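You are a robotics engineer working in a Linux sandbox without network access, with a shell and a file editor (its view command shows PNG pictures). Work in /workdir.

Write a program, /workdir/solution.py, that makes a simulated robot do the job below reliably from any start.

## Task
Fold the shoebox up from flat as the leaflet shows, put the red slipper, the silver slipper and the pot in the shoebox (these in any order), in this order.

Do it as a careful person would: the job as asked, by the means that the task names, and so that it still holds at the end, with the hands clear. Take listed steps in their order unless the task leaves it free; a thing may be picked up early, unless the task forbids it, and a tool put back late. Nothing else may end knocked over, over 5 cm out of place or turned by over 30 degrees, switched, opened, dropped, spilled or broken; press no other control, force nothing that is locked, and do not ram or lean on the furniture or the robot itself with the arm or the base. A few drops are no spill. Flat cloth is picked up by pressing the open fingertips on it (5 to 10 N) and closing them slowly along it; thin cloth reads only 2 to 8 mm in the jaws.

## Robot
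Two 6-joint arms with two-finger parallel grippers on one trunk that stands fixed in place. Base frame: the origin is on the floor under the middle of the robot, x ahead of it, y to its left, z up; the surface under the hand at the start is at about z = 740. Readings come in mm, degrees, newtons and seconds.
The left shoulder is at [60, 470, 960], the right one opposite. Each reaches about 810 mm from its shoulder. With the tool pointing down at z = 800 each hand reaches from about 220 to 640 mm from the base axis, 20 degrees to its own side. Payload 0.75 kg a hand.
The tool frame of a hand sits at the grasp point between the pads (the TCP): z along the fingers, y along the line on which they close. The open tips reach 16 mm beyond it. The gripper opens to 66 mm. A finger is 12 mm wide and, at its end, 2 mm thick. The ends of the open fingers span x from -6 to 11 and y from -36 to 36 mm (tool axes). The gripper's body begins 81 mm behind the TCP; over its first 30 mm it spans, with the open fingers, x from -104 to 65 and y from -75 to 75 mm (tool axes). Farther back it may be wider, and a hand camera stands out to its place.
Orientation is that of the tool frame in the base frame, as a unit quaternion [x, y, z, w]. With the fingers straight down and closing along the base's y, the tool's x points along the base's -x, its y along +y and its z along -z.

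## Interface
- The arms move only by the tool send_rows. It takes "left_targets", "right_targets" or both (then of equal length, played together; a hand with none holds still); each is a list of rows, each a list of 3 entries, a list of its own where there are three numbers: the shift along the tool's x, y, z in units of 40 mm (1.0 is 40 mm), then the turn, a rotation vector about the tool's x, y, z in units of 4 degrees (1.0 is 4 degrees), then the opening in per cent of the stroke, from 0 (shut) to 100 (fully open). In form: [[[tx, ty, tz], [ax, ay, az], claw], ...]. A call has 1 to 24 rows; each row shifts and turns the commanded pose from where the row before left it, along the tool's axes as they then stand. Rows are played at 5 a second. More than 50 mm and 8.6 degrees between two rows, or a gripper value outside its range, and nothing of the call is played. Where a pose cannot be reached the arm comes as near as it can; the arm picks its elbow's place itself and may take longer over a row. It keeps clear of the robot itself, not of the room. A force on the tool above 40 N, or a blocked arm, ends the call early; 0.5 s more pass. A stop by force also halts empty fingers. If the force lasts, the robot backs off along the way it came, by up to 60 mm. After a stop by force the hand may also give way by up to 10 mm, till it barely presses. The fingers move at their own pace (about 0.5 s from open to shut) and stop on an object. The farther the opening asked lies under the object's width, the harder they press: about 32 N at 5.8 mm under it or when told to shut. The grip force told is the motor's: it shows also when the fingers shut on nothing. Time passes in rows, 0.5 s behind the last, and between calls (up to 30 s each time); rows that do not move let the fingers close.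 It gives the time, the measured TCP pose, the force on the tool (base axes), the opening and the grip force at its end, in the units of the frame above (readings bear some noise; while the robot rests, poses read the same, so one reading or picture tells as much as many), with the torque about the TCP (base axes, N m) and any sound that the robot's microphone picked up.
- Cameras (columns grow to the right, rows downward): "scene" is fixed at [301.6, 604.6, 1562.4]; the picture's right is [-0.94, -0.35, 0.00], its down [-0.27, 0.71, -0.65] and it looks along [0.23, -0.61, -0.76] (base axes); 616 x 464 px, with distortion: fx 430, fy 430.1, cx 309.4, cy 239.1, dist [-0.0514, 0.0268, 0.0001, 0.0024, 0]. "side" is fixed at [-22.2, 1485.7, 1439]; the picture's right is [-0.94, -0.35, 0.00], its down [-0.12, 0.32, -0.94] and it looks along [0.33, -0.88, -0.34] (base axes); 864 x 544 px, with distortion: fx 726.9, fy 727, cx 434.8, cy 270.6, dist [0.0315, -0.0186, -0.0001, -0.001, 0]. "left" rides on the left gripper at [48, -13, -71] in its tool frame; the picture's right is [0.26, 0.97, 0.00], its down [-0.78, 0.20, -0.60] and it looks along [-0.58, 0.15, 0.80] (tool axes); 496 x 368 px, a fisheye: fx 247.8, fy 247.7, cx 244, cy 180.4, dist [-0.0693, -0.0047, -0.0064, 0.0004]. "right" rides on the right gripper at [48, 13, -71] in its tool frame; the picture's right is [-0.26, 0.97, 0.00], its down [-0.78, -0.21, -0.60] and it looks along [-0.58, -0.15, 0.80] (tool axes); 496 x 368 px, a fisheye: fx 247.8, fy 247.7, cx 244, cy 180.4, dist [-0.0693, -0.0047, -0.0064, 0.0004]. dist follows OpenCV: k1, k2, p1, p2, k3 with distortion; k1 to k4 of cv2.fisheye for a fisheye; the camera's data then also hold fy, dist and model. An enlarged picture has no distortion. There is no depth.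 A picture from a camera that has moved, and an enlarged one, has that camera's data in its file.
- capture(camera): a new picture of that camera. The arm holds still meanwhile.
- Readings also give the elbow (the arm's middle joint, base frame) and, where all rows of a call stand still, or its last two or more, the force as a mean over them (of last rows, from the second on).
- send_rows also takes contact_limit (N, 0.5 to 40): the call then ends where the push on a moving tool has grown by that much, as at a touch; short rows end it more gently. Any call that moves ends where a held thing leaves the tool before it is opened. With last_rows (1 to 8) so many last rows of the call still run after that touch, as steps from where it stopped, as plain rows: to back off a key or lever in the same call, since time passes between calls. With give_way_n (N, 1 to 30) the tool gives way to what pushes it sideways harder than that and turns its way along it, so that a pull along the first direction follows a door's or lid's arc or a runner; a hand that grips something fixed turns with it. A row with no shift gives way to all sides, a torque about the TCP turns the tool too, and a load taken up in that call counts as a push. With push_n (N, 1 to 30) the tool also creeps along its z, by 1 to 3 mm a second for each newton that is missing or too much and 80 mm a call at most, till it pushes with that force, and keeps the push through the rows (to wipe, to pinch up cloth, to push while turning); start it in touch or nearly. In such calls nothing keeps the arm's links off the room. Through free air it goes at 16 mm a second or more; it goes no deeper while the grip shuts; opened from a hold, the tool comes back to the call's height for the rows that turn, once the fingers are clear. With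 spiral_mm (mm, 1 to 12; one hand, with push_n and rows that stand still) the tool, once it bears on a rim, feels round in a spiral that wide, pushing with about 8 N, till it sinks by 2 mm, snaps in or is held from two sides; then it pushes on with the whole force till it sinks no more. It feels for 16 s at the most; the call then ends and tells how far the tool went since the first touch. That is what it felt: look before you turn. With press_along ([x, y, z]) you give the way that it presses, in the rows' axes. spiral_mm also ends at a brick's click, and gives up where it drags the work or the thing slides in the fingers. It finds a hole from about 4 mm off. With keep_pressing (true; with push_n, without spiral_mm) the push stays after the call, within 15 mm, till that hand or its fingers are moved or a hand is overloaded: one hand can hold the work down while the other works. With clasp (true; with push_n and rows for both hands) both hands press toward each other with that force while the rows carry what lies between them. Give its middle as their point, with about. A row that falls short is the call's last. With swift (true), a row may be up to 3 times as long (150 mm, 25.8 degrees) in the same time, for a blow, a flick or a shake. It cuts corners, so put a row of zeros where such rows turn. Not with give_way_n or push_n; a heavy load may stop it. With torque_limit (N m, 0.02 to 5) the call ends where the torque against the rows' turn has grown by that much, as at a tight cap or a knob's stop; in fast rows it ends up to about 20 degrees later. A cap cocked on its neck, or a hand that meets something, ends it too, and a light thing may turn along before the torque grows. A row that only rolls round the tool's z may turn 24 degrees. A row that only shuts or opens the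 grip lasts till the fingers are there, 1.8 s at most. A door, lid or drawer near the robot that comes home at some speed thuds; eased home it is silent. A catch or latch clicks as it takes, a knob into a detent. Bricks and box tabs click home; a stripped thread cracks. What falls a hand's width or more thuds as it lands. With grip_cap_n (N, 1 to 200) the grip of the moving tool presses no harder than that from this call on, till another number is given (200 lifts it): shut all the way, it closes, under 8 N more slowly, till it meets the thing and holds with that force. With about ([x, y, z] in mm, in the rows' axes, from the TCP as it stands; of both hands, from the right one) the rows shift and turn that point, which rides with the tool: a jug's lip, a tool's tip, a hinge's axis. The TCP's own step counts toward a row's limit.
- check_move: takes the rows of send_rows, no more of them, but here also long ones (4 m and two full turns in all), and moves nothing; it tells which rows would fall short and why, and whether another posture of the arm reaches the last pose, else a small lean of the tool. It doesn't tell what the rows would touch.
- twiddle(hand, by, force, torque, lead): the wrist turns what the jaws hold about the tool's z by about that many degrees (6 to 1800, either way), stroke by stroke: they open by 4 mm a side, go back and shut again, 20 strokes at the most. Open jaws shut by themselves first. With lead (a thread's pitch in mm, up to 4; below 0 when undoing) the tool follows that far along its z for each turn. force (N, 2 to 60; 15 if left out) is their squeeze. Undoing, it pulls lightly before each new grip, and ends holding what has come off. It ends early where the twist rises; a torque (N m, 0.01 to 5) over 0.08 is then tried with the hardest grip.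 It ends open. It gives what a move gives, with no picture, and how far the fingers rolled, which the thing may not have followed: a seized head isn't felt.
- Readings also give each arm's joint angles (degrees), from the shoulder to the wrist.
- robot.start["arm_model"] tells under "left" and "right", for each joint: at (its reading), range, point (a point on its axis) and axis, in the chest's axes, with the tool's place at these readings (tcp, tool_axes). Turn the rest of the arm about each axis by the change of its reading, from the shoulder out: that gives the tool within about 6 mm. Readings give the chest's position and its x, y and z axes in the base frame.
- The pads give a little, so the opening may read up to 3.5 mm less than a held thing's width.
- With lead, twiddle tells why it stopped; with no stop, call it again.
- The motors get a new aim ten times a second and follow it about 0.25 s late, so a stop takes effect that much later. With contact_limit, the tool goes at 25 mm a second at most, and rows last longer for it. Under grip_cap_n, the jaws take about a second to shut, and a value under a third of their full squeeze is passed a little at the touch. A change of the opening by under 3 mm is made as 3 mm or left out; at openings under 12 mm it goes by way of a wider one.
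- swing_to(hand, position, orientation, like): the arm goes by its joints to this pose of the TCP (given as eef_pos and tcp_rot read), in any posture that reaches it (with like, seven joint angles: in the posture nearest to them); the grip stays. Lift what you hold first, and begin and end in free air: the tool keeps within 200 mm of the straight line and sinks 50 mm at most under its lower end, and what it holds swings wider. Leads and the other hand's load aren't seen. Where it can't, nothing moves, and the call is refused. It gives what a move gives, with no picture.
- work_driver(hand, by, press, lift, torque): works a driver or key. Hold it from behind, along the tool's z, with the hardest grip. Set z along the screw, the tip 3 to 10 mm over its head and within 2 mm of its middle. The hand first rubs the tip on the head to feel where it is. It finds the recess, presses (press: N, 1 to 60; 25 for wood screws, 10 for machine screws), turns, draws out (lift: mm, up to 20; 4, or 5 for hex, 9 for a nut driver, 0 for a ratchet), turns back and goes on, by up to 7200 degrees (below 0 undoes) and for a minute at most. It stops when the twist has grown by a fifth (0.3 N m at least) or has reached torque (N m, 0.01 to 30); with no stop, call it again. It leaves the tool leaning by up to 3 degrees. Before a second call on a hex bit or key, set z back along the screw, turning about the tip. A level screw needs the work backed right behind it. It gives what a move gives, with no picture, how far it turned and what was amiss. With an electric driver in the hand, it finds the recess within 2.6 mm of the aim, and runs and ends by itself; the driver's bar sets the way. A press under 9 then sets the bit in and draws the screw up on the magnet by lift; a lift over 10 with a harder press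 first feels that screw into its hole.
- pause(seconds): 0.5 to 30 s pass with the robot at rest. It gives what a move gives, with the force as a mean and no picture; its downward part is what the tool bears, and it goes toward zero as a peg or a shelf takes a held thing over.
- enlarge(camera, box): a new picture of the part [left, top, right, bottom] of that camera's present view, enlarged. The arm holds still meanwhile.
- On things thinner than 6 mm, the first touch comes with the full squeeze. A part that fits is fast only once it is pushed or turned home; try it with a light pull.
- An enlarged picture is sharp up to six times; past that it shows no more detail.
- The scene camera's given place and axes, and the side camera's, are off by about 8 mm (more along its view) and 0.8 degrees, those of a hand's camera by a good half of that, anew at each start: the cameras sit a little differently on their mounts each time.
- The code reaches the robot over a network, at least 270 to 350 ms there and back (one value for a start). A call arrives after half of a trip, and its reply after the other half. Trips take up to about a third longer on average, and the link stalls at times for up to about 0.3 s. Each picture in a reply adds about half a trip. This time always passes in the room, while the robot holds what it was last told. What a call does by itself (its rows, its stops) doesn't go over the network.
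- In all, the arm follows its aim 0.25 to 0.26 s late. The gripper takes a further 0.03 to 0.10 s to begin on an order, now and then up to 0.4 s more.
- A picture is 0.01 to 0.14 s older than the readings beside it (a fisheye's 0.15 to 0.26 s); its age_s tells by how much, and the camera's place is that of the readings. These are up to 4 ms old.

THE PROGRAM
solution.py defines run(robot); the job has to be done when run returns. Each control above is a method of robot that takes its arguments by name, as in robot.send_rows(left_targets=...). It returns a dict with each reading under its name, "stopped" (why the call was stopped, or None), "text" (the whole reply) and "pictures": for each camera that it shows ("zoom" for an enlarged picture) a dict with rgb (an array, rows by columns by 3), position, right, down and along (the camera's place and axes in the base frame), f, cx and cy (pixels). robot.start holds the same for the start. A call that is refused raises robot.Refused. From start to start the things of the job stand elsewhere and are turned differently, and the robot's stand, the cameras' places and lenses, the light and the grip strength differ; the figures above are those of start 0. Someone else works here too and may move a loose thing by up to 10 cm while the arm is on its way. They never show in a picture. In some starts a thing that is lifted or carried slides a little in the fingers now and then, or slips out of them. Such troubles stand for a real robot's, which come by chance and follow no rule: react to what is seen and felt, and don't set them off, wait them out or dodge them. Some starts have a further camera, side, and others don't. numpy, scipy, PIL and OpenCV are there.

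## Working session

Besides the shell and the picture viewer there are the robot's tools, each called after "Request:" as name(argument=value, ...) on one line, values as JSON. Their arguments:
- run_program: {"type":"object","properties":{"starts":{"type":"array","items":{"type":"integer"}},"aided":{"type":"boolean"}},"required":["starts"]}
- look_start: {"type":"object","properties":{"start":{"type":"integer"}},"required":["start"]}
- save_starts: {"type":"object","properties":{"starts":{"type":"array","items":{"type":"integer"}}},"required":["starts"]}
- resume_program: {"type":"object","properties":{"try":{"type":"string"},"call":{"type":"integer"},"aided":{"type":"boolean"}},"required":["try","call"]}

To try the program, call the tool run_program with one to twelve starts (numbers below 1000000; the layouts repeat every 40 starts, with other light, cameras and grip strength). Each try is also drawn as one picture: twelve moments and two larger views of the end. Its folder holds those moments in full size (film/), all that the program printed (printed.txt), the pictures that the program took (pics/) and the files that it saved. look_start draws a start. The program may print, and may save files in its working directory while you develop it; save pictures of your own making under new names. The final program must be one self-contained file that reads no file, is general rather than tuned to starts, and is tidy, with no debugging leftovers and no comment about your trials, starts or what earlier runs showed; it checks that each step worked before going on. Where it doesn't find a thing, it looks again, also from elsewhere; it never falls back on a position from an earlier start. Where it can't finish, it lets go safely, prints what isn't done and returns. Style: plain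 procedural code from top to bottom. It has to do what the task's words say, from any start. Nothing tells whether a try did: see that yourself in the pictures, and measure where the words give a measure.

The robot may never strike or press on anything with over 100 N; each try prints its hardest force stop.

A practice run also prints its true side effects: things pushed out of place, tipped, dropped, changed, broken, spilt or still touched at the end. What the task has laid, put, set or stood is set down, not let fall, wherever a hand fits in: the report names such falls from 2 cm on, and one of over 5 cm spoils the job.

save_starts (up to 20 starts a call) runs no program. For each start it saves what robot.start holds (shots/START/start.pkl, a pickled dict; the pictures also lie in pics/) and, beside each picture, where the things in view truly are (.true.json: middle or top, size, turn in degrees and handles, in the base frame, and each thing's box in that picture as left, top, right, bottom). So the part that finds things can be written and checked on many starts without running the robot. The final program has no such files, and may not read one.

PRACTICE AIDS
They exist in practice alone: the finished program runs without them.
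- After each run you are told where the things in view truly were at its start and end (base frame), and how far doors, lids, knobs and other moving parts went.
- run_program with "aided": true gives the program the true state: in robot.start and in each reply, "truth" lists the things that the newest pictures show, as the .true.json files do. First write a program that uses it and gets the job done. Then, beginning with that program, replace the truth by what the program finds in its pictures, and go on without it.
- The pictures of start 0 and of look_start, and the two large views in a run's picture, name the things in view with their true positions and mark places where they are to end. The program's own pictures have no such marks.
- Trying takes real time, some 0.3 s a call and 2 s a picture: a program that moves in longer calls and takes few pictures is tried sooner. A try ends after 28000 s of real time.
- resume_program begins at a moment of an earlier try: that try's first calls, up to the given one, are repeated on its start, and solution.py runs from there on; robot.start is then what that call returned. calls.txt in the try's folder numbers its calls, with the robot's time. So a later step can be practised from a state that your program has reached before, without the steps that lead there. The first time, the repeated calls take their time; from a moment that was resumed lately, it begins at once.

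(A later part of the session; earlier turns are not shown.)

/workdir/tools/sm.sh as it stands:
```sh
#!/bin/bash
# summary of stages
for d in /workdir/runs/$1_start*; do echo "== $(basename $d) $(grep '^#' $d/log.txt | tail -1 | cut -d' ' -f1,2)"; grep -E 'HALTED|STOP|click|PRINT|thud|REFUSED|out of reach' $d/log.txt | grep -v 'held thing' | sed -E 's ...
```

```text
truly, parts that move: shoebox left outer wall turns from 90 (shut) to 0 (open) degrees: 0 at the start, -0.1 to 90.4 on the way, 89.5 at the end; shoebox left wall top turns from 90 (shut) to 0 (open) degrees: 0 at the start, 0 to 104.2 on the way, 88.6 at the end; shoebox left front ear turns from 90 (shut) to 0 (open) degrees: 0 at the start, -72.8 to 160.4 on the way, 89.6 at the end; shoebox right front ear turns from 90 (shut) to 0 (open) degrees: 0 at the start, -72.8 to 160.1 on the way, 89.6 at the end; shoebox right inner wall turns from 90 (shut) to 0 (open) degrees: 0 at the start, 0 to 106.4 on the way, 91.2 at the end; shoebox left inner wall turns from 90 (shut) to 0 (open) degrees: 0 at the start, 0 to 106.2 on the way, 90.7 at the end; shoebox right wall top turns from 90 (shut) to 0 (open) degrees: 0 at the start, 0 to 103.2 on the way, 88.1 at the end; shoebox right outer wall turns from 90 (shut) to 0 (open) degrees: 0 at the start, -0.1 to 90.4 on the way, 89.5 at the end

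start 63: the program ran to its end; ended at 765 s after 344 calls; force stops 0; side effects: none; picture: runs/048_start63/film.png
truly, at the start (base frame, mm): shoebox middle [395.0, 52.0, 741.0], turned -105.0 degrees; red slipper middle [323.0, 389.0, 758.0], turned -164.0 degrees; shoebox inside top [398.0, 51.0, 742.0], turned -105.0 degrees; silver slipper middle [329.0, -257.0, 758.0], turned -104.0 degrees; pot middle [440.0, -243.0, 759.0], turned -106.0 degrees; shoebox left front ear middle [332.0, 212.0, 741.0], turned to 0.0 degrees (shut 90.0, open 0.0); shoebox front wall middle [294.0, 80.0, 741.0], turned to 0.0 degrees (shut 90.0, open 0.0); shoebox left outer wall middle [430.0, 182.0, 741.0], turned to 0.0 degrees (shut 90.0, open 0.0); shoebox left wall top middle [438.0, 212.0, 741.0], turned to 0.0 degrees (shut 90.0, open 0.0); shoebox right inner wall middle [343.0, -136.0, 741.0], turned to 0.0 degrees (shut 90.0, open 0.0); shoebox left inner wall middle [446.0, 241.0, 741.0], turned to 0.0 degrees (shut 90.0, open 0.0); shoebox right wall top middle [351.0, -107.0, 741.0], turned to 0.0 degrees (shut 90.0, open 0.0); shoebox right outer wall middle [359.0, -77.0, 741.0], turned to 0.0 degrees (shut 90.0, open 0.0); shoebox right front ear middle [259.0, -53.0, 741.0], turned to 0.0 degrees (shut 90.0, open 0.0); shoebox right back ear middle [458.0, -108.0, 741.0], turned to 0.0 degrees (shut 90.0, open 0.0); shoebox left back ear middle [530.0, 158.0, 741.0], turned to 0.0 degrees (shut 90.0, open 0.0)
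truly, at the end (base frame, mm): shoebox middle [362.0, -13.0, 741.0], turned -84.0 degrees; red slipper middle [354.0, 35.0, 760.0], turned -83.0 degrees; shoebox inside top [366.0, -12.0, 742.0], turned -84.0 degrees; silver slipper middle [360.0, -27.0, 760.0], turned -82.0 degrees; pot middle [364.0, -83.0, 761.0], turned -111.0 degrees; shoebox right wall top middle [372.0, -116.0, 798.0], turned to 87.1 degrees (shut 90.0, open 0.0); shoebox right front ear middle [330.0, -120.0, 768.0], turned to 89.6 degrees (shut 90.0, open 0.0); shoebox right outer wall middle [372.0, -118.0, 770.0], turned to 89.5 degrees (shut 90.0, open 0.0); shoebox left wall top middle [351.0, 91.0, 798.0], turned to 89.0 degrees (shut 90.0, open 0.0); shoebox right inner wall middle [371.0, -113.0, 770.0], turned to 92.2 degrees (shut 90.0, open 0.0); shoebox right back ear middle [413.0, -112.0, 768.0], turned to 89.6 degrees (shut 90.0, open 0.0); shoebox left outer wall middle [351.0, 93.0, 770.0], turned to 89.5 degrees (shut 90.0, open 0.0); shoebox left back ear middle [393.0, 95.0, 768.0], turned to 89.6 degrees (shut 90.0, open 0.0); shoebox left inner wall middle [352.0, 88.0, 770.0], turned to 90.3 degrees (shut 90.0, open 0.0); shoebox left front ear middle [310.0, 86.0, 768.0], turned to 89.6 degrees (shut 90.0, open 0.0); shoebox front wall middle [286.0, -20.0, 770.0], turned to 89.4 degrees (shut 90.0, open 0.0)
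truly, parts that move: shoebox left front ear turns from 90 (shut) to 0 (open) degrees: 0 at the start, -72.3 to 160.7 on the way, 89.6 at the end; shoebox front wall turns from 90 (shut) to 0 (open) degrees: 0 at the start, 0 to 162.1 on the way, 89.4 at the end; shoebox left outer wall turns from 90 (shut) to 0 (open) degrees: 0 at the start, -0.1 to 90.4 on the way, 89.5 at the end; shoebox left wall top turns from 90 (shut) to 0 (open) degrees: 0 at the start, 0 to 103.8 on the way, 89 at the end; shoebox right inner wall turns from 90 (shut) to 0 (open) degrees: 0 at the start, 0 to 105.9 on the way, 92.2 at the end; shoebox left inner wall turns from 90 (shut) to 0 (open) degrees: 0 at the start, -0.1 to 102.6 on the way, 90.3 at the end; shoebox right wall top turns from 90 (shut) to 0 (open) degrees: 0 at the start, 0 to 101.1 on the way, 87.1 at the end; shoebox right outer wall turns from 90 (shut) to 0 (open) degrees: 0 at the start, -0.1 to 90.4 on the way, 89.5 at the end

start 65: the program ran to its end; ended at 899 s after 412 calls; force stops 0; side effects: none; picture: runs/048_start65/film.png
truly, at the start (base frame, mm): shoebox middle [460.0, -72.0, 741.0], turned -65.0 degrees; red slipper middle [414.0, 280.0, 758.0], turned -48.0 degrees; shoebox inside top [464.0, -70.0, 742.0], turned -65.0 degrees; silver slipper middle [361.0, -356.0, 758.0], turned 22.0 degrees; pot middle [556.0, -338.0, 759.0], turned -109.0 degrees; shoebox left inner wall middle [378.0, 106.0, 741.0], turned to 0.0 degrees (shut 90.0, open 0.0); shoebox left wall top middle [391.0, 78.0, 741.0], turned to 0.0 degrees (shut 90.0, open 0.0); shoebox left outer wall middle [404.0, 50.0, 741.0], turned to 0.0 degrees (shut 90.0, open 0.0); shoebox left front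 ear middle [309.0, 10.0, 741.0], turned to 0.0 degrees (shut 90.0, open 0.0); shoebox right front ear middle [424.0, -240.0, 741.0], turned to 0.0 degrees (shut 90.0, open 0.0); shoebox left back ear middle [496.0, 96.0, 741.0], turned to 0.0 degrees (shut 90.0, open 0.0); shoebox right inner wall middle [542.0, -250.0, 741.0], turned to 0.0 degrees (shut 90.0, open 0.0); shoebox right wall top middle [529.0, -222.0, 741.0], turned to 0.0 degrees (shut 90.0, open 0.0); shoebox right outer wall middle [516.0, -194.0, 741.0], turned to 0.0 degrees (shut 90.0, open 0.0); shoebox front wall middle [365.0, -116.0, 741.0], turned to 0.0 degrees (shut 90.0, open 0.0); shoebox back wall middle [555.0, -28.0, 741.0], turned to 0.0 degrees (shut 90.0, open 0.0)
truly, at the end (base frame, mm): shoebox middle [372.0, -6.0, 741.0], turned -84.0 degrees; red slipper middle [363.0, 40.0, 760.0], turned -81.0 degrees; shoebox inside top [376.0, -5.0, 742.0], turned -84.0 degrees; silver slipper middle [370.0, -23.0, 760.0], turned 95.0 degrees; pot middle [377.0, -71.0, 761.0], turned -112.0 degrees; shoebox right wall top middle [383.0, -109.0, 798.0], turned to 88.4 degrees (shut 90.0, open 0.0); shoebox right front ear middle [342.0, -114.0, 768.0], turned to 89.6 degrees (shut 90.0, open 0.0); shoebox left wall top middle [360.0, 97.0, 798.0], turned to 88.0 degrees (shut 90.0, open 0.0); shoebox right outer wall middle [384.0, -111.0, 770.0], turned to 89.5 degrees (shut 90.0, open 0.0); shoebox right inner wall middle [383.0, -106.0, 770.0], turned to 90.9 degrees (shut 90.0, open 0.0); shoebox left outer wall middle [360.0, 100.0, 770.0], turned to 89.5 degrees (shut 90.0, open 0.0); shoebox left inner wall middle [360.0, 94.0, 770.0], turned to 91.2 degrees (shut 90.0, open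 0.0); shoebox right back ear middle [425.0, -104.0, 768.0], turned to 89.6 degrees (shut 90.0, open 0.0); shoebox left front ear middle [318.0, 92.0, 768.0], turned to 89.6 degrees (shut 90.0, open 0.0); shoebox left back ear middle [401.0, 102.0, 768.0], turned to 89.6 degrees (shut 90.0, open 0.0); shoebox front wall middle [296.0, -14.0, 770.0], turned to 89.3 degrees (shut 90.0, open 0.0)
truly, parts that move: shoebox left inner wall turns from 90 (shut) to 0 (open) degrees: 0 at the start, 0 to 106.2 on the way, 91.2 at the end; shoebox left wall top turns from 90 (shut) to 0 (open) degrees: 0 at the start, 0 to 104.1 on the way, 88 at the end; shoebox left outer wall turns from 90 (shut) to 0 (open) degrees: 0 at the start, -0.1 to 90.4 on the way, 89.5 at the end; shoebox left front ear turns from 90 (shut) to 0 (open) degrees: 0 at the start, -72 to 159.6 on the way, 89.6 at the end; shoebox right front ear turns from 90 (shut) to 0 (open) degrees: 0 at the start, -72 to 159.8 on the way, 89.6 at the end; shoebox left back ear turns from 90 (shut) to 0 (open) degrees: 0 at the start, -75.5 to 158.1 on the way, 89.6 at the end; shoebox right inner wall turns from 90 (shut) to 0 (open) degrees: 0 at the start, 0 to 100.3 on the way, 90.9 at the end; shoebox right wall top turns from 90 (shut) to 0 (open) degrees: 0 at the start, 0 to 101.8 on the way, 88.4 at the end

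start 66: the program ran to its end; ended at 808 s after 359 calls; force stops 0; side effects: none; picture: runs/048_start66/film.png
truly, at the start (base frame, mm): shoebox middle [331.0, 14.0, 741.0], turned 65.0 degrees; red slipper middle [334.0, 296.0, 758.0], turned -92.0 degrees; shoebox inside top [327.0, 16.0, 742.0], turned 65.0 degrees; silver slipper middle [307.0, -308.0, 758.0], turned -93.0 degrees; pot middle [481.0, -345.0, 759.0], turned -98.0 degrees; shoebox right outer wall middle [387.0, 136.0, 741.0], turned to 0.0 degrees (shut 90.0, open 0.0); shoebox left front ear middle [367.0, -154.0, 741.0], turned to 0.0 degrees (shut 90.0, open 0.0); shoebox right back ear middle [294.0, 182.0, 741.0], turned to 0.0 degrees (shut 90.0, open 0.0); shoebox right wall top middle [399.0, 165.0, 741.0], turned to 0.0 degrees (shut 90.0, open 0.0); shoebox back wall middle [235.0, 58.0, 741.0], turned to -0.0 degrees (shut 90.0, open 0.0); shoebox right inner wall middle [412.0, 192.0, 741.0], turned to 0.0 degrees (shut 90.0, open 0.0); shoebox left wall top middle [262.0, -136.0, 741.0], turned to 0.0 degrees (shut 90.0, open 0.0); shoebox left inner wall middle [249.0, -164.0, 741.0], turned to 0.0 degrees (shut 90.0, open 0.0); shoebox right front ear middle [482.0, 97.0, 741.0], turned to 0.0 degrees (shut 90.0, open 0.0); shoebox left outer wall middle [275.0, -108.0, 741.0], turned to 0.0 degrees (shut 90.0, open 0.0); shoebox front wall middle [426.0, -29.0, 741.0], turned to 0.0 degrees (shut 90.0, open 0.0)
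truly, at the end (base frame, mm): shoebox middle [360.0, 4.0, 741.0], turned 98.0 degrees; red slipper middle [350.0, 56.0, 760.0], turned -81.0 degrees; shoebox inside top [356.0, 4.0, 742.0], turned 98.0 degrees; silver slipper middle [355.0, -10.0, 760.0], turned -81.0 degrees; pot middle [366.0, -68.0, 761.0], turned -100.0 degrees; shoebox right wall top middle [345.0, 107.0, 798.0], turned to 87.6 degrees (shut 90.0, open 0.0); shoebox left wall top middle [374.0, -98.0, 798.0], turned to 87.4 degrees (shut 90.0, open 0.0); shoebox right outer wall middle [345.0, 109.0, 770.0], turned to 89.5 degrees (shut 90.0, open 0.0); shoebox left back ear middle [333.0, -104.0, 768.0], turned to 89.6 degrees (shut 90.0, open 0.0); shoebox right front ear middle [387.0, 113.0, 768.0], turned to 89.6 degrees (shut 90.0, open 0.0); shoebox right inner wall middle [346.0, 104.0, 770.0], turned to 91.7 degrees (shut 90.0, open 0.0); shoebox left outer wall middle [375.0, -101.0, 770.0], turned to 89.5 degrees (shut 90.0, open 0.0); shoebox right back ear middle [304.0, 101.0, 768.0], turned to 89.6 degrees (shut 90.0, open 0.0); shoebox left inner wall middle [374.0, -96.0, 770.0], turned to 91.9 degrees (shut 90.0, open 0.0); shoebox left front ear middle [416.0, -92.0, 768.0], turned to 89.6 degrees (shut 90.0, open 0.0); shoebox back wall middle [284.0, -6.0, 770.0], turned to 89.5 degrees (shut 90.0, open 0.0)
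truly, parts that move: shoebox right outer wall turns from 90 (shut) to 0 (open) degrees: 0 at the start, -0.1 to 90.4 on the way, 89.5 at the end; shoebox left front ear turns from 90 (shut) to 0 (open) degrees: 0 at the start, -73 to 159 on the way, 89.6 at the end; shoebox right back ear turns from 90 (shut) to 0 (open) degrees: 0 at the start, -73.4 to 159.5 on the way, 89.6 at the end; shoebox right wall top turns from 90 (shut) to 0 (open) degrees: 0 at the start, 0 to 104 on the way, 87.6 at the end; shoebox back wall turns from 90 (shut) to 0 (open) degrees: -0 at the start, -0 to 162.5 on the way, 89.5 at the end; shoebox right inner wall turns from 90 (shut) to 0 (open) degrees: 0 at the start, 0 to 106 on the way, 91.7 at the end; shoebox left wall top turns from 90 (shut) to 0 (open) degrees: 0 at the start, 0 to 104 on the way, 87.4 at the end; shoebox left inner wall turns from 90 (shut) to 0 (open) degrees: 0 at the start, 0 to 106.6 on the way, 91.9 at the end

start 67: the program ran to its end; ended at 784 s after 358 calls; force stops 0; side effects: none; picture: runs/048_start67/film.png
truly, at the start (base frame, mm): shoebox middle [421.0, -87.0, 741.0], turned -71.0 degrees; red slipper middle [360.0, 230.0, 758.0], turned 46.0 degrees; shoebox inside top [425.0, -85.0, 742.0], turned -71.0 degrees; silver slipper middle [330.0, -406.0, 758.0], turned -120.0 degrees; pot middle [510.0, -389.0, 759.0], turned -105.0 degrees; shoebox left wall top middle [368.0, 70.0, 741.0], turned to 0.0 degrees (shut 90.0, open 0.0); shoebox left outer wall middle [378.0, 41.0, 741.0], turned to 0.0 degrees (shut 90.0, open 0.0); shoebox left inner wall middle [358.0, 99.0, 741.0], turned to 0.0 degrees (shut 90.0, open 0.0); shoebox left front ear middle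 [279.0, 11.0, 741.0], turned to 0.0 degrees (shut 90.0, open 0.0); shoebox left back ear middle [475.0, 77.0, 741.0], turned to 0.0 degrees (shut 90.0, open 0.0); shoebox right inner wall middle [484.0, -272.0, 741.0], turned to 0.0 degrees (shut 90.0, open 0.0); shoebox front wall middle [322.0, -120.0, 741.0], turned to 0.0 degrees (shut 90.0, open 0.0); shoebox right wall top middle [474.0, -243.0, 741.0], turned to 0.0 degrees (shut 90.0, open 0.0); shoebox back wall middle [520.0, -53.0, 741.0], turned to 0.0 degrees (shut 90.0, open 0.0); shoebox right outer wall middle [464.0, -214.0, 741.0], turned to 0.0 degrees (shut 90.0, open 0.0); shoebox right front ear middle [368.0, -250.0, 741.0], turned to 0.0 degrees (shut 90.0, open 0.0)
truly, at the end (base frame, mm): shoebox middle [365.0, -7.0, 741.0], turned -83.0 degrees; red slipper middle [356.0, 43.0, 760.0], turned 96.0 degrees; shoebox inside top [369.0, -7.0, 742.0], turned -83.0 degrees; silver slipper middle [364.0, -21.0, 760.0], turned -81.0 degrees; pot middle [371.0, -71.0, 761.0], turned -108.0 degrees; shoebox right wall top middle [377.0, -110.0, 798.0], turned to 89.4 degrees (shut 90.0, open 0.0); shoebox left wall top middle [352.0, 96.0, 798.0], turned to 88.6 degrees (shut 90.0, open 0.0); shoebox right front ear middle [336.0, -115.0, 768.0], turned to 89.6 degrees (shut 90.0, open 0.0); shoebox right outer wall middle [377.0, -112.0, 770.0], turned to 89.5 degrees (shut 90.0, open 0.0); shoebox left outer wall middle [352.0, 98.0, 770.0], turned to 89.5 degrees (shut 90.0, open 0.0); shoebox right inner wall middle [377.0, -107.0, 770.0], turned to 89.9 degrees (shut 90.0, open 0.0); shoebox left back ear middle [394.0, 101.0, 768.0], turned to 89.6 degrees (shut 90.0, open 0.0); shoebox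 left inner wall middle [352.0, 93.0, 770.0], turned to 90.7 degrees (shut 90.0, open 0.0); shoebox right back ear middle [419.0, -105.0, 768.0], turned to 89.6 degrees (shut 90.0, open 0.0); shoebox front wall middle [289.0, -16.0, 770.0], turned to 90.1 degrees (shut 90.0, open 0.0); shoebox back wall middle [440.0, 2.0, 770.0], turned to 89.4 degrees (shut 90.0, open 0.0)
truly, parts that move: shoebox left wall top turns from 90 (shut) to 0 (open) degrees: 0 at the start, 0 to 103.8 on the way, 88.6 at the end; shoebox left outer wall turns from 90 (shut) to 0 (open) degrees: 0 at the start, -0.1 to 90.4 on the way, 89.5 at the end; shoebox left inner wall turns from 90 (shut) to 0 (open) degrees: 0 at the start, 0 to 106.2 on the way, 90.7 at the end; shoebox left front ear turns from 90 (shut) to 0 (open) degrees: 0 at the start, -72.8 to 159.2 on the way, 89.6 at the end; shoebox left back ear turns from 90 (shut) to 0 (open) degrees: 0 at the start, -73.2 to 159.1 on the way, 89.6 at the end; shoebox right inner wall turns from 90 (shut) to 0 (open) degrees: 0 at the start, 0 to 95.2 on the way, 89.9 at the end; shoebox front wall turns from 90 (shut) to 0 (open) degrees: 0 at the start, 0 to 162.3 on the way, 90.1 at the end; shoebox right wall top turns from 90 (shut) to 0 (open) degrees: 0 at the start, 0 to 104.3 on the way, 89.4 at the end

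start 68: the program ran to its end; ended at 740 s after 339 calls; force stops 0; side effects: none; picture: runs/048_start68/film.png
truly, at the start (base frame, mm): shoebox middle [365.0, -39.0, 741.0], turned -65.0 degrees; red slipper middle [354.0, 281.0, 758.0], turned -135.0 degrees; shoebox inside top [369.0, -37.0, 742.0], turned -65.0 degrees; silver slipper middle [376.0, -351.0, 758.0], turned 0.0 degrees; pot middle [490.0, -339.0, 759.0], turned -90.0 degrees; shoebox left outer wall middle [310.0, 84.0, 741.0], turned to 0.0 degrees (shut 90.0, open 0.0); shoebox left wall top middle [297.0, 112.0, 741.0], turned to 0.0 degrees (shut 90.0, open 0.0); shoebox left back ear middle [402.0, 129.0, 741.0], turned to 0.0 degrees (shut 90.0, open 0.0); shoebox left inner wall middle [284.0, 139.0, 741.0], turned to 0.0 degrees (shut 90.0, open 0.0); shoebox left front ear middle [214.0, 44.0, 741.0], turned to 0.0 degrees (shut 90.0, open 0.0); shoebox back wall middle [461.0, 5.0, 741.0], turned to 0.0 degrees (shut 90.0, open 0.0); shoebox front wall middle [270.0, -82.0, 741.0], turned to 0.0 degrees (shut 90.0, open 0.0); shoebox right front ear middle [329.0, -207.0, 741.0], turned to 0.0 degrees (shut 90.0, open 0.0); shoebox right wall top middle [434.0, -189.0, 741.0], turned to 0.0 degrees (shut 90.0, open 0.0); shoebox right inner wall middle [447.0, -217.0, 741.0], turned to 0.0 degrees (shut 90.0, open 0.0); shoebox right outer wall middle [421.0, -161.0, 741.0], turned to 0.0 degrees (shut 90.0, open 0.0)
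truly, at the end (base frame, mm): shoebox middle [377.0, -2.0, 741.0], turned -84.0 degrees; red slipper middle [370.0, 50.0, 760.0], turned -83.0 degrees; shoebox inside top [381.0, -1.0, 742.0], turned -84.0 degrees; silver slipper middle [380.0, -16.0, 760.0], turned -85.0 degrees; pot middle [384.0, -74.0, 761.0], turned -93.0 degrees; shoebox right wall top middle [388.0, -105.0, 798.0], turned to 89.6 degrees (shut 90.0, open 0.0); shoebox left wall top middle [366.0, 102.0, 798.0], turned to 87.7 degrees (shut 90.0, open 0.0); shoebox right front ear middle [347.0, -109.0, 768.0], turned to 89.6 degrees (shut 90.0, open 0.0); shoebox right outer wall middle [389.0, -107.0, 770.0], turned to 89.5 degrees (shut 90.0, open 0.0); shoebox left outer wall middle [366.0, 104.0, 770.0], turned to 89.5 degrees (shut 90.0, open 0.0); shoebox right inner wall middle [388.0, -102.0, 770.0], turned to 89.7 degrees (shut 90.0, open 0.0); shoebox left inner wall middle [366.0, 99.0, 770.0], turned to 91.6 degrees (shut 90.0, open 0.0); shoebox left back ear middle [407.0, 106.0, 768.0], turned to 89.6 degrees (shut 90.0, open 0.0); shoebox left front ear middle [324.0, 97.0, 768.0], turned to 89.6 degrees (shut 90.0, open 0.0); shoebox right back ear middle [430.0, -100.0, 768.0], turned to 89.6 degrees (shut 90.0, open 0.0); shoebox front wall middle [301.0, -10.0, 770.0], turned to 89.4 degrees (shut 90.0, open 0.0)
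truly, parts that move: shoebox left outer wall turns from 90 (shut) to 0 (open) degrees: 0 at the start, -0.1 to 90.4 on the way, 89.5 at the end; shoebox left wall top turns from 90 (shut) to 0 (open) degrees: 0 at the start, 0 to 101.4 on the way, 87.7 at the end; shoebox left back ear turns from 90 (shut) to 0 (open) degrees: 0 at the start, -73.1 to 158.1 on the way, 89.6 at the end; shoebox left inner wall turns from 90 (shut) to 0 (open) degrees: 0 at the start, 0 to 106.4 on the way, 91.6 at the end; shoebox left front ear turns from 90 (shut) to 0 (open) degrees: 0 at the start, -73.1 to 160.1 on the way, 89.6 at the end; shoebox back wall turns from 90 (shut) to 0 (open) degrees: 0 at the start, 0 to 162.6 on the way, 90.1 at the end; shoebox front wall turns from 90 (shut) to 0 (open) degrees: 0 at the start, 0 to 162.5 on the way, 89.4 at the end; shoebox right front ear turns from 90 (shut) to 0 (open) degrees: 0 at the start, -73.1 to 159.4 on the way, 89.6 at the end

start 70: the program ran to its end; ended at 773 s after 344 calls; force stops 0; side effects: none; picture: runs/048_start70/film.png
truly, at the start (base frame, mm): shoebox middle [382.0, 1.0, 741.0], turned -60.0 degrees; red slipper middle [353.0, 302.0, 758.0], turned 130.0 degrees; shoebox inside top [386.0, 3.0, 742.0], turned -60.0 degrees; silver slipper middle [334.0, -315.0, 758.0], turned -133.0 degrees; pot middle [510.0, -290.0, 759.0], turned -90.0 degrees; shoebox right inner wall middle [481.0, -168.0, 741.0], turned to 0.0 degrees (shut 90.0, open 0.0); shoebox right front ear middle [363.0, -169.0, 741.0], turned to 0.0 degrees (shut 90.0, open 0.0); shoebox right wall top middle [466.0, -141.0, 741.0], turned to 0.0 degrees (shut 90.0, open 0.0); shoebox right outer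 wall middle [450.0, -115.0, 741.0], turned to 0.0 degrees (shut 90.0, open 0.0); shoebox left outer wall middle [315.0, 118.0, 741.0], turned to 0.0 degrees (shut 90.0, open 0.0); shoebox left wall top middle [299.0, 144.0, 741.0], turned to 0.0 degrees (shut 90.0, open 0.0); shoebox left inner wall middle [284.0, 170.0, 741.0], turned to 0.0 degrees (shut 90.0, open 0.0); shoebox left back ear middle [402.0, 172.0, 741.0], turned to 0.0 degrees (shut 90.0, open 0.0); shoebox left front ear middle [224.0, 68.0, 741.0], turned to 0.0 degrees (shut 90.0, open 0.0); shoebox back wall middle [473.0, 54.0, 741.0], turned to 0.0 degrees (shut 90.0, open 0.0); shoebox right back ear middle [541.0, -66.0, 741.0], turned to 0.0 degrees (shut 90.0, open 0.0)
truly, at the end (base frame, mm): shoebox middle [372.0, -5.0, 741.0], turned -86.0 degrees; red slipper middle [369.0, 46.0, 760.0], turned 92.0 degrees; shoebox inside top [376.0, -4.0, 742.0], turned -86.0 degrees; silver slipper middle [369.0, -18.0, 760.0], turned -85.0 degrees; pot middle [376.0, -78.0, 761.0], turned -95.0 degrees; shoebox right wall top middle [380.0, -108.0, 798.0], turned to 87.8 degrees (shut 90.0, open 0.0); shoebox left wall top middle [365.0, 99.0, 798.0], turned to 89.4 degrees (shut 90.0, open 0.0); shoebox right front ear middle [338.0, -111.0, 768.0], turned to 89.6 degrees (shut 90.0, open 0.0); shoebox right outer wall middle [380.0, -111.0, 770.0], turned to 89.5 degrees (shut 90.0, open 0.0); shoebox right inner wall middle [379.0, -105.0, 770.0], turned to 91.5 degrees (shut 90.0, open 0.0); shoebox left outer wall middle [365.0, 101.0, 770.0], turned to 89.5 degrees (shut 90.0, open 0.0); shoebox left inner wall middle [365.0, 96.0, 770.0], turned to 89.9 degrees (shut 90.0, open 0.0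); shoebox left front ear middle [323.0, 96.0, 768.0], turned to 89.6 degrees (shut 90.0, open 0.0); shoebox left back ear middle [407.0, 102.0, 768.0], turned to 89.6 degrees (shut 90.0, open 0.0); shoebox right back ear middle [421.0, -105.0, 768.0], turned to 89.6 degrees (shut 90.0, open 0.0); shoebox front wall middle [296.0, -10.0, 770.0], turned to 89.7 degrees (shut 90.0, open 0.0)
truly, parts that move: shoebox right inner wall turns from 90 (shut) to 0 (open) degrees: 0 at the start, 0 to 106 on the way, 91.5 at the end; shoebox right front ear turns from 90 (shut) to 0 (open) degrees: 0 at the start, -72.2 to 159.7 on the way, 89.6 at the end; shoebox right wall top turns from 90 (shut) to 0 (open) degrees: 0 at the start, 0 to 103.9 on the way, 87.8 at the end; shoebox right outer wall turns from 90 (shut) to 0 (open) degrees: 0 at the start, -0.1 to 90.4 on the way, 89.5 at the end; shoebox left outer wall turns from 90 (shut) to 0 (open) degrees: 0 at the start, -0.1 to 90.4 on the way, 89.5 at the end; shoebox left wall top turns from 90 (shut) to 0 (open) degrees: 0 at the start, 0 to 104 on the way, 89.4 at the end; shoebox left inner wall turns from 90 (shut) to 0 (open) degrees: 0 at the start, 0 to 94.5 on the way, 89.9 at the end; shoebox left back ear turns from 90 (shut) to 0 (open) degrees: 0 at the start, -75.8 to 158.2 on the way, 89.6 at the end

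start 71: the program ran to its end; ended at 836 s after 371 calls; force stops 0; side effects: none; picture: runs/048_start71/film.png
truly, at the start (base frame, mm): shoebox middle [412.0, -57.0, 741.0], turned -99.0 degrees; red slipper middle [324.0, 333.0, 758.0], turned -2.0 degrees; shoebox inside top [416.0, -57.0, 742.0], turned -99.0 degrees; silver slipper middle [306.0, -298.0, 758.0], turned -110.0 degrees; pot middle [467.0, -293.0, 759.0], turned -108.0 degrees; shoebox left front ear middle [332.0, 95.0, 741.0], turned to 0.0 degrees (shut 90.0, open 0.0); shoebox left outer wall middle [433.0, 76.0, 741.0], turned to 0.0 degrees (shut 90.0, open 0.0); shoebox left wall top middle [438.0, 107.0, 741.0], turned to 0.0 degrees (shut 90.0, open 0.0); shoebox front wall middle [308.0, -40.0, 741.0], turned to 0.0 degrees (shut 90.0, open 0.0); shoebox left inner wall middle [443.0, 137.0, 741.0], turned to 0.0 degrees (shut 90.0, open 0.0); shoebox right inner wall middle [381.0, -250.0, 741.0], turned to 0.0 degrees (shut 90.0, open 0.0); shoebox right wall top middle [386.0, -220.0, 741.0], turned to 0.0 degrees (shut 90.0, open 0.0); shoebox right back ear middle [492.0, -209.0, 741.0], turned to 0.0 degrees (shut 90.0, open 0.0); shoebox right outer wall middle [391.0, -190.0, 741.0], turned to 0.0 degrees (shut 90.0, open 0.0); shoebox left back ear middle [535.0, 63.0, 741.0], turned to 0.0 degrees (shut 90.0, open 0.0); shoebox back wall middle [515.0, -73.0, 741.0], turned to 0.0 degrees (shut 90.0, open 0.0)
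truly, at the end (base frame, mm): shoebox middle [362.0, 6.0, 741.0], turned -85.0 degrees; red slipper middle [354.0, 53.0, 760.0], turned -84.0 degrees; shoebox inside top [366.0, 6.0, 742.0], turned -85.0 degrees; silver slipper middle [364.0, -10.0, 760.0], turned -83.0 degrees; pot middle [368.0, -65.0, 761.0], turned -112.0 degrees; shoebox left wall top middle [352.0, 109.0, 798.0], turned to 87.9 degrees (shut 90.0, open 0.0); shoebox right wall top middle [371.0, -98.0, 798.0], turned to 88.2 degrees (shut 90.0, open 0.0); shoebox right front ear middle [330.0, -101.0, 768.0], turned to 89.6 degrees (shut 90.0, open 0.0); shoebox left outer wall middle [352.0, 111.0, 770.0], turned to 89.5 degrees (shut 90.0, open 0.0); shoebox right outer wall middle [372.0, -100.0, 770.0], turned to 89.5 degrees (shut 90.0, open 0.0); shoebox left inner wall middle [352.0, 106.0, 770.0], turned to 91.4 degrees (shut 90.0, open 0.0); shoebox left front ear middle [310.0, 105.0, 768.0], turned to 89.6 degrees (shut 90.0, open 0.0); shoebox left back ear middle [394.0, 113.0, 768.0], turned to 89.6 degrees (shut 90.0, open 0.0); shoebox right inner wall middle [371.0, -95.0, 770.0], turned to 91.1 degrees (shut 90.0, open 0.0); shoebox right back ear middle [413.0, -93.0, 768.0], turned to 89.6 degrees (shut 90.0, open 0.0); shoebox front wall middle [286.0, -2.0, 770.0], turned to 89.3 degrees (shut 90.0, open 0.0)
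truly, parts that move: shoebox left front ear turns from 90 (shut) to 0 (open) degrees: 0 at the start, -73.1 to 160.5 on the way, 89.6 at the end; shoebox left outer wall turns from 90 (shut) to 0 (open) degrees: 0 at the start, -0.1 to 90.4 on the way, 89.5 at the end; shoebox left wall top turns from 90 (shut) to 0 (open) degrees: 0 at the start, 0 to 103.8 on the way, 87.9 at the end; shoebox front wall turns from 90 (shut) to 0 (open) degrees: 0 at the start, 0 to 162.4 on the way, 89.3 at the end; shoebox left inner wall turns from 90 (shut) to 0 (open) degrees: 0 at the start, -0.1 to 106.3 on the way, 91.4 at the end; shoebox right inner wall turns from 90 (shut) to 0 (open) degrees: 0 at the start, 0 to 105.5 on the way, 91.1 at the end; shoebox right wall top turns from 90 (shut) to 0 (open) degrees: 0 at the start, 0 to 103.3 on the way, 88.2 at the end; shoebox right back ear turns from 90 (shut) to 0 (open) degrees: 0 at the start, -74.7 to 158.8 on the way, 89.6 at the end
```

```bash
cd /workdir; tools/sm.sh 048 150 | grep -v -E '^ \[|roll_end.*click' | cut -c1-160; for r in runs/048_start*; do echo -n "$(basename $r) acts:"; grep -c -E 'loosen_edge.*' $r/log.txt | tr '\n' ' '; grep -E '^  box' $r/log.txt | awk '{split($0,a,"q="); q=substr(a[2],1,4)+0; if(q<m||m==0)m=q; if($2=="3v")n++} END{printf "minq %.2f 3v %d ", m, n}'; grep -c '^> drag' $r/log.txt; done
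```

```text
== 048_start56 #328 729s
== 048_start61 #367 813s
< set_aside @59 HALTED the silver slipper is no longer where it was [415 -16 4.0] 
#247 549s roll_end:1176 R[ -2 -5 -16] F[-3 -5 4] o23.5/0 [383_-7_6.0] RIW=91 STOP row 3 (left hand): the force on the tool passed its limit at 40 N (t
< do_step @247 HALTED row 3 (left hand): the force on the tool passed its limit at 40 N (the readings are from [383 -7 6.0] FW=90 BW=90 LFE=88 LBE=89 
== 048_start62 #405 864s
< set_aside @73 HALTED the silver slipper is no longer where it was [414 5 18.0] 
== 048_start63 #344 764s
== 048_start65 #412 898s
< do_step @134 HALTED the shoebox does not come within reach for the back wall [407 -44 -13.8] LWT=1 RWT=1
== 048_start66 #359 808s
== 048_start67 #358 784s
< put_in @296 HALTED the red slipper is no longer where it was [365 -13 6.8] FW=90 BW=89 LFE=90 LBE=90 RFE=90 RBE=90 LOW=90 LWT=89 LIW=91 ROW=90 RWT=8
== 048_start68 #339 740s
== 048_start70 #344 773s
== 048_start71 #371 836s
048_start56 acts:16 minq 0.89 3v 0 2
048_start61 acts:16 minq 0.86 3v 1 2
048_start62 acts:16 minq 0.95 3v 0 2
048_start63 acts:16 minq 0.99 3v 0 2
048_start65 acts:16 minq 0.99 3v 0 6
048_start66 acts:16 minq 0.97 3v 0 3
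048_start67 acts:16 minq 0.78 3v 0 2
048_start68 acts:16 minq 0.92 3v 0 2
048_start70 acts:16 minq 0.91 3v 0 2
048_start71 acts:16 minq 0.95 3v 0 2
```

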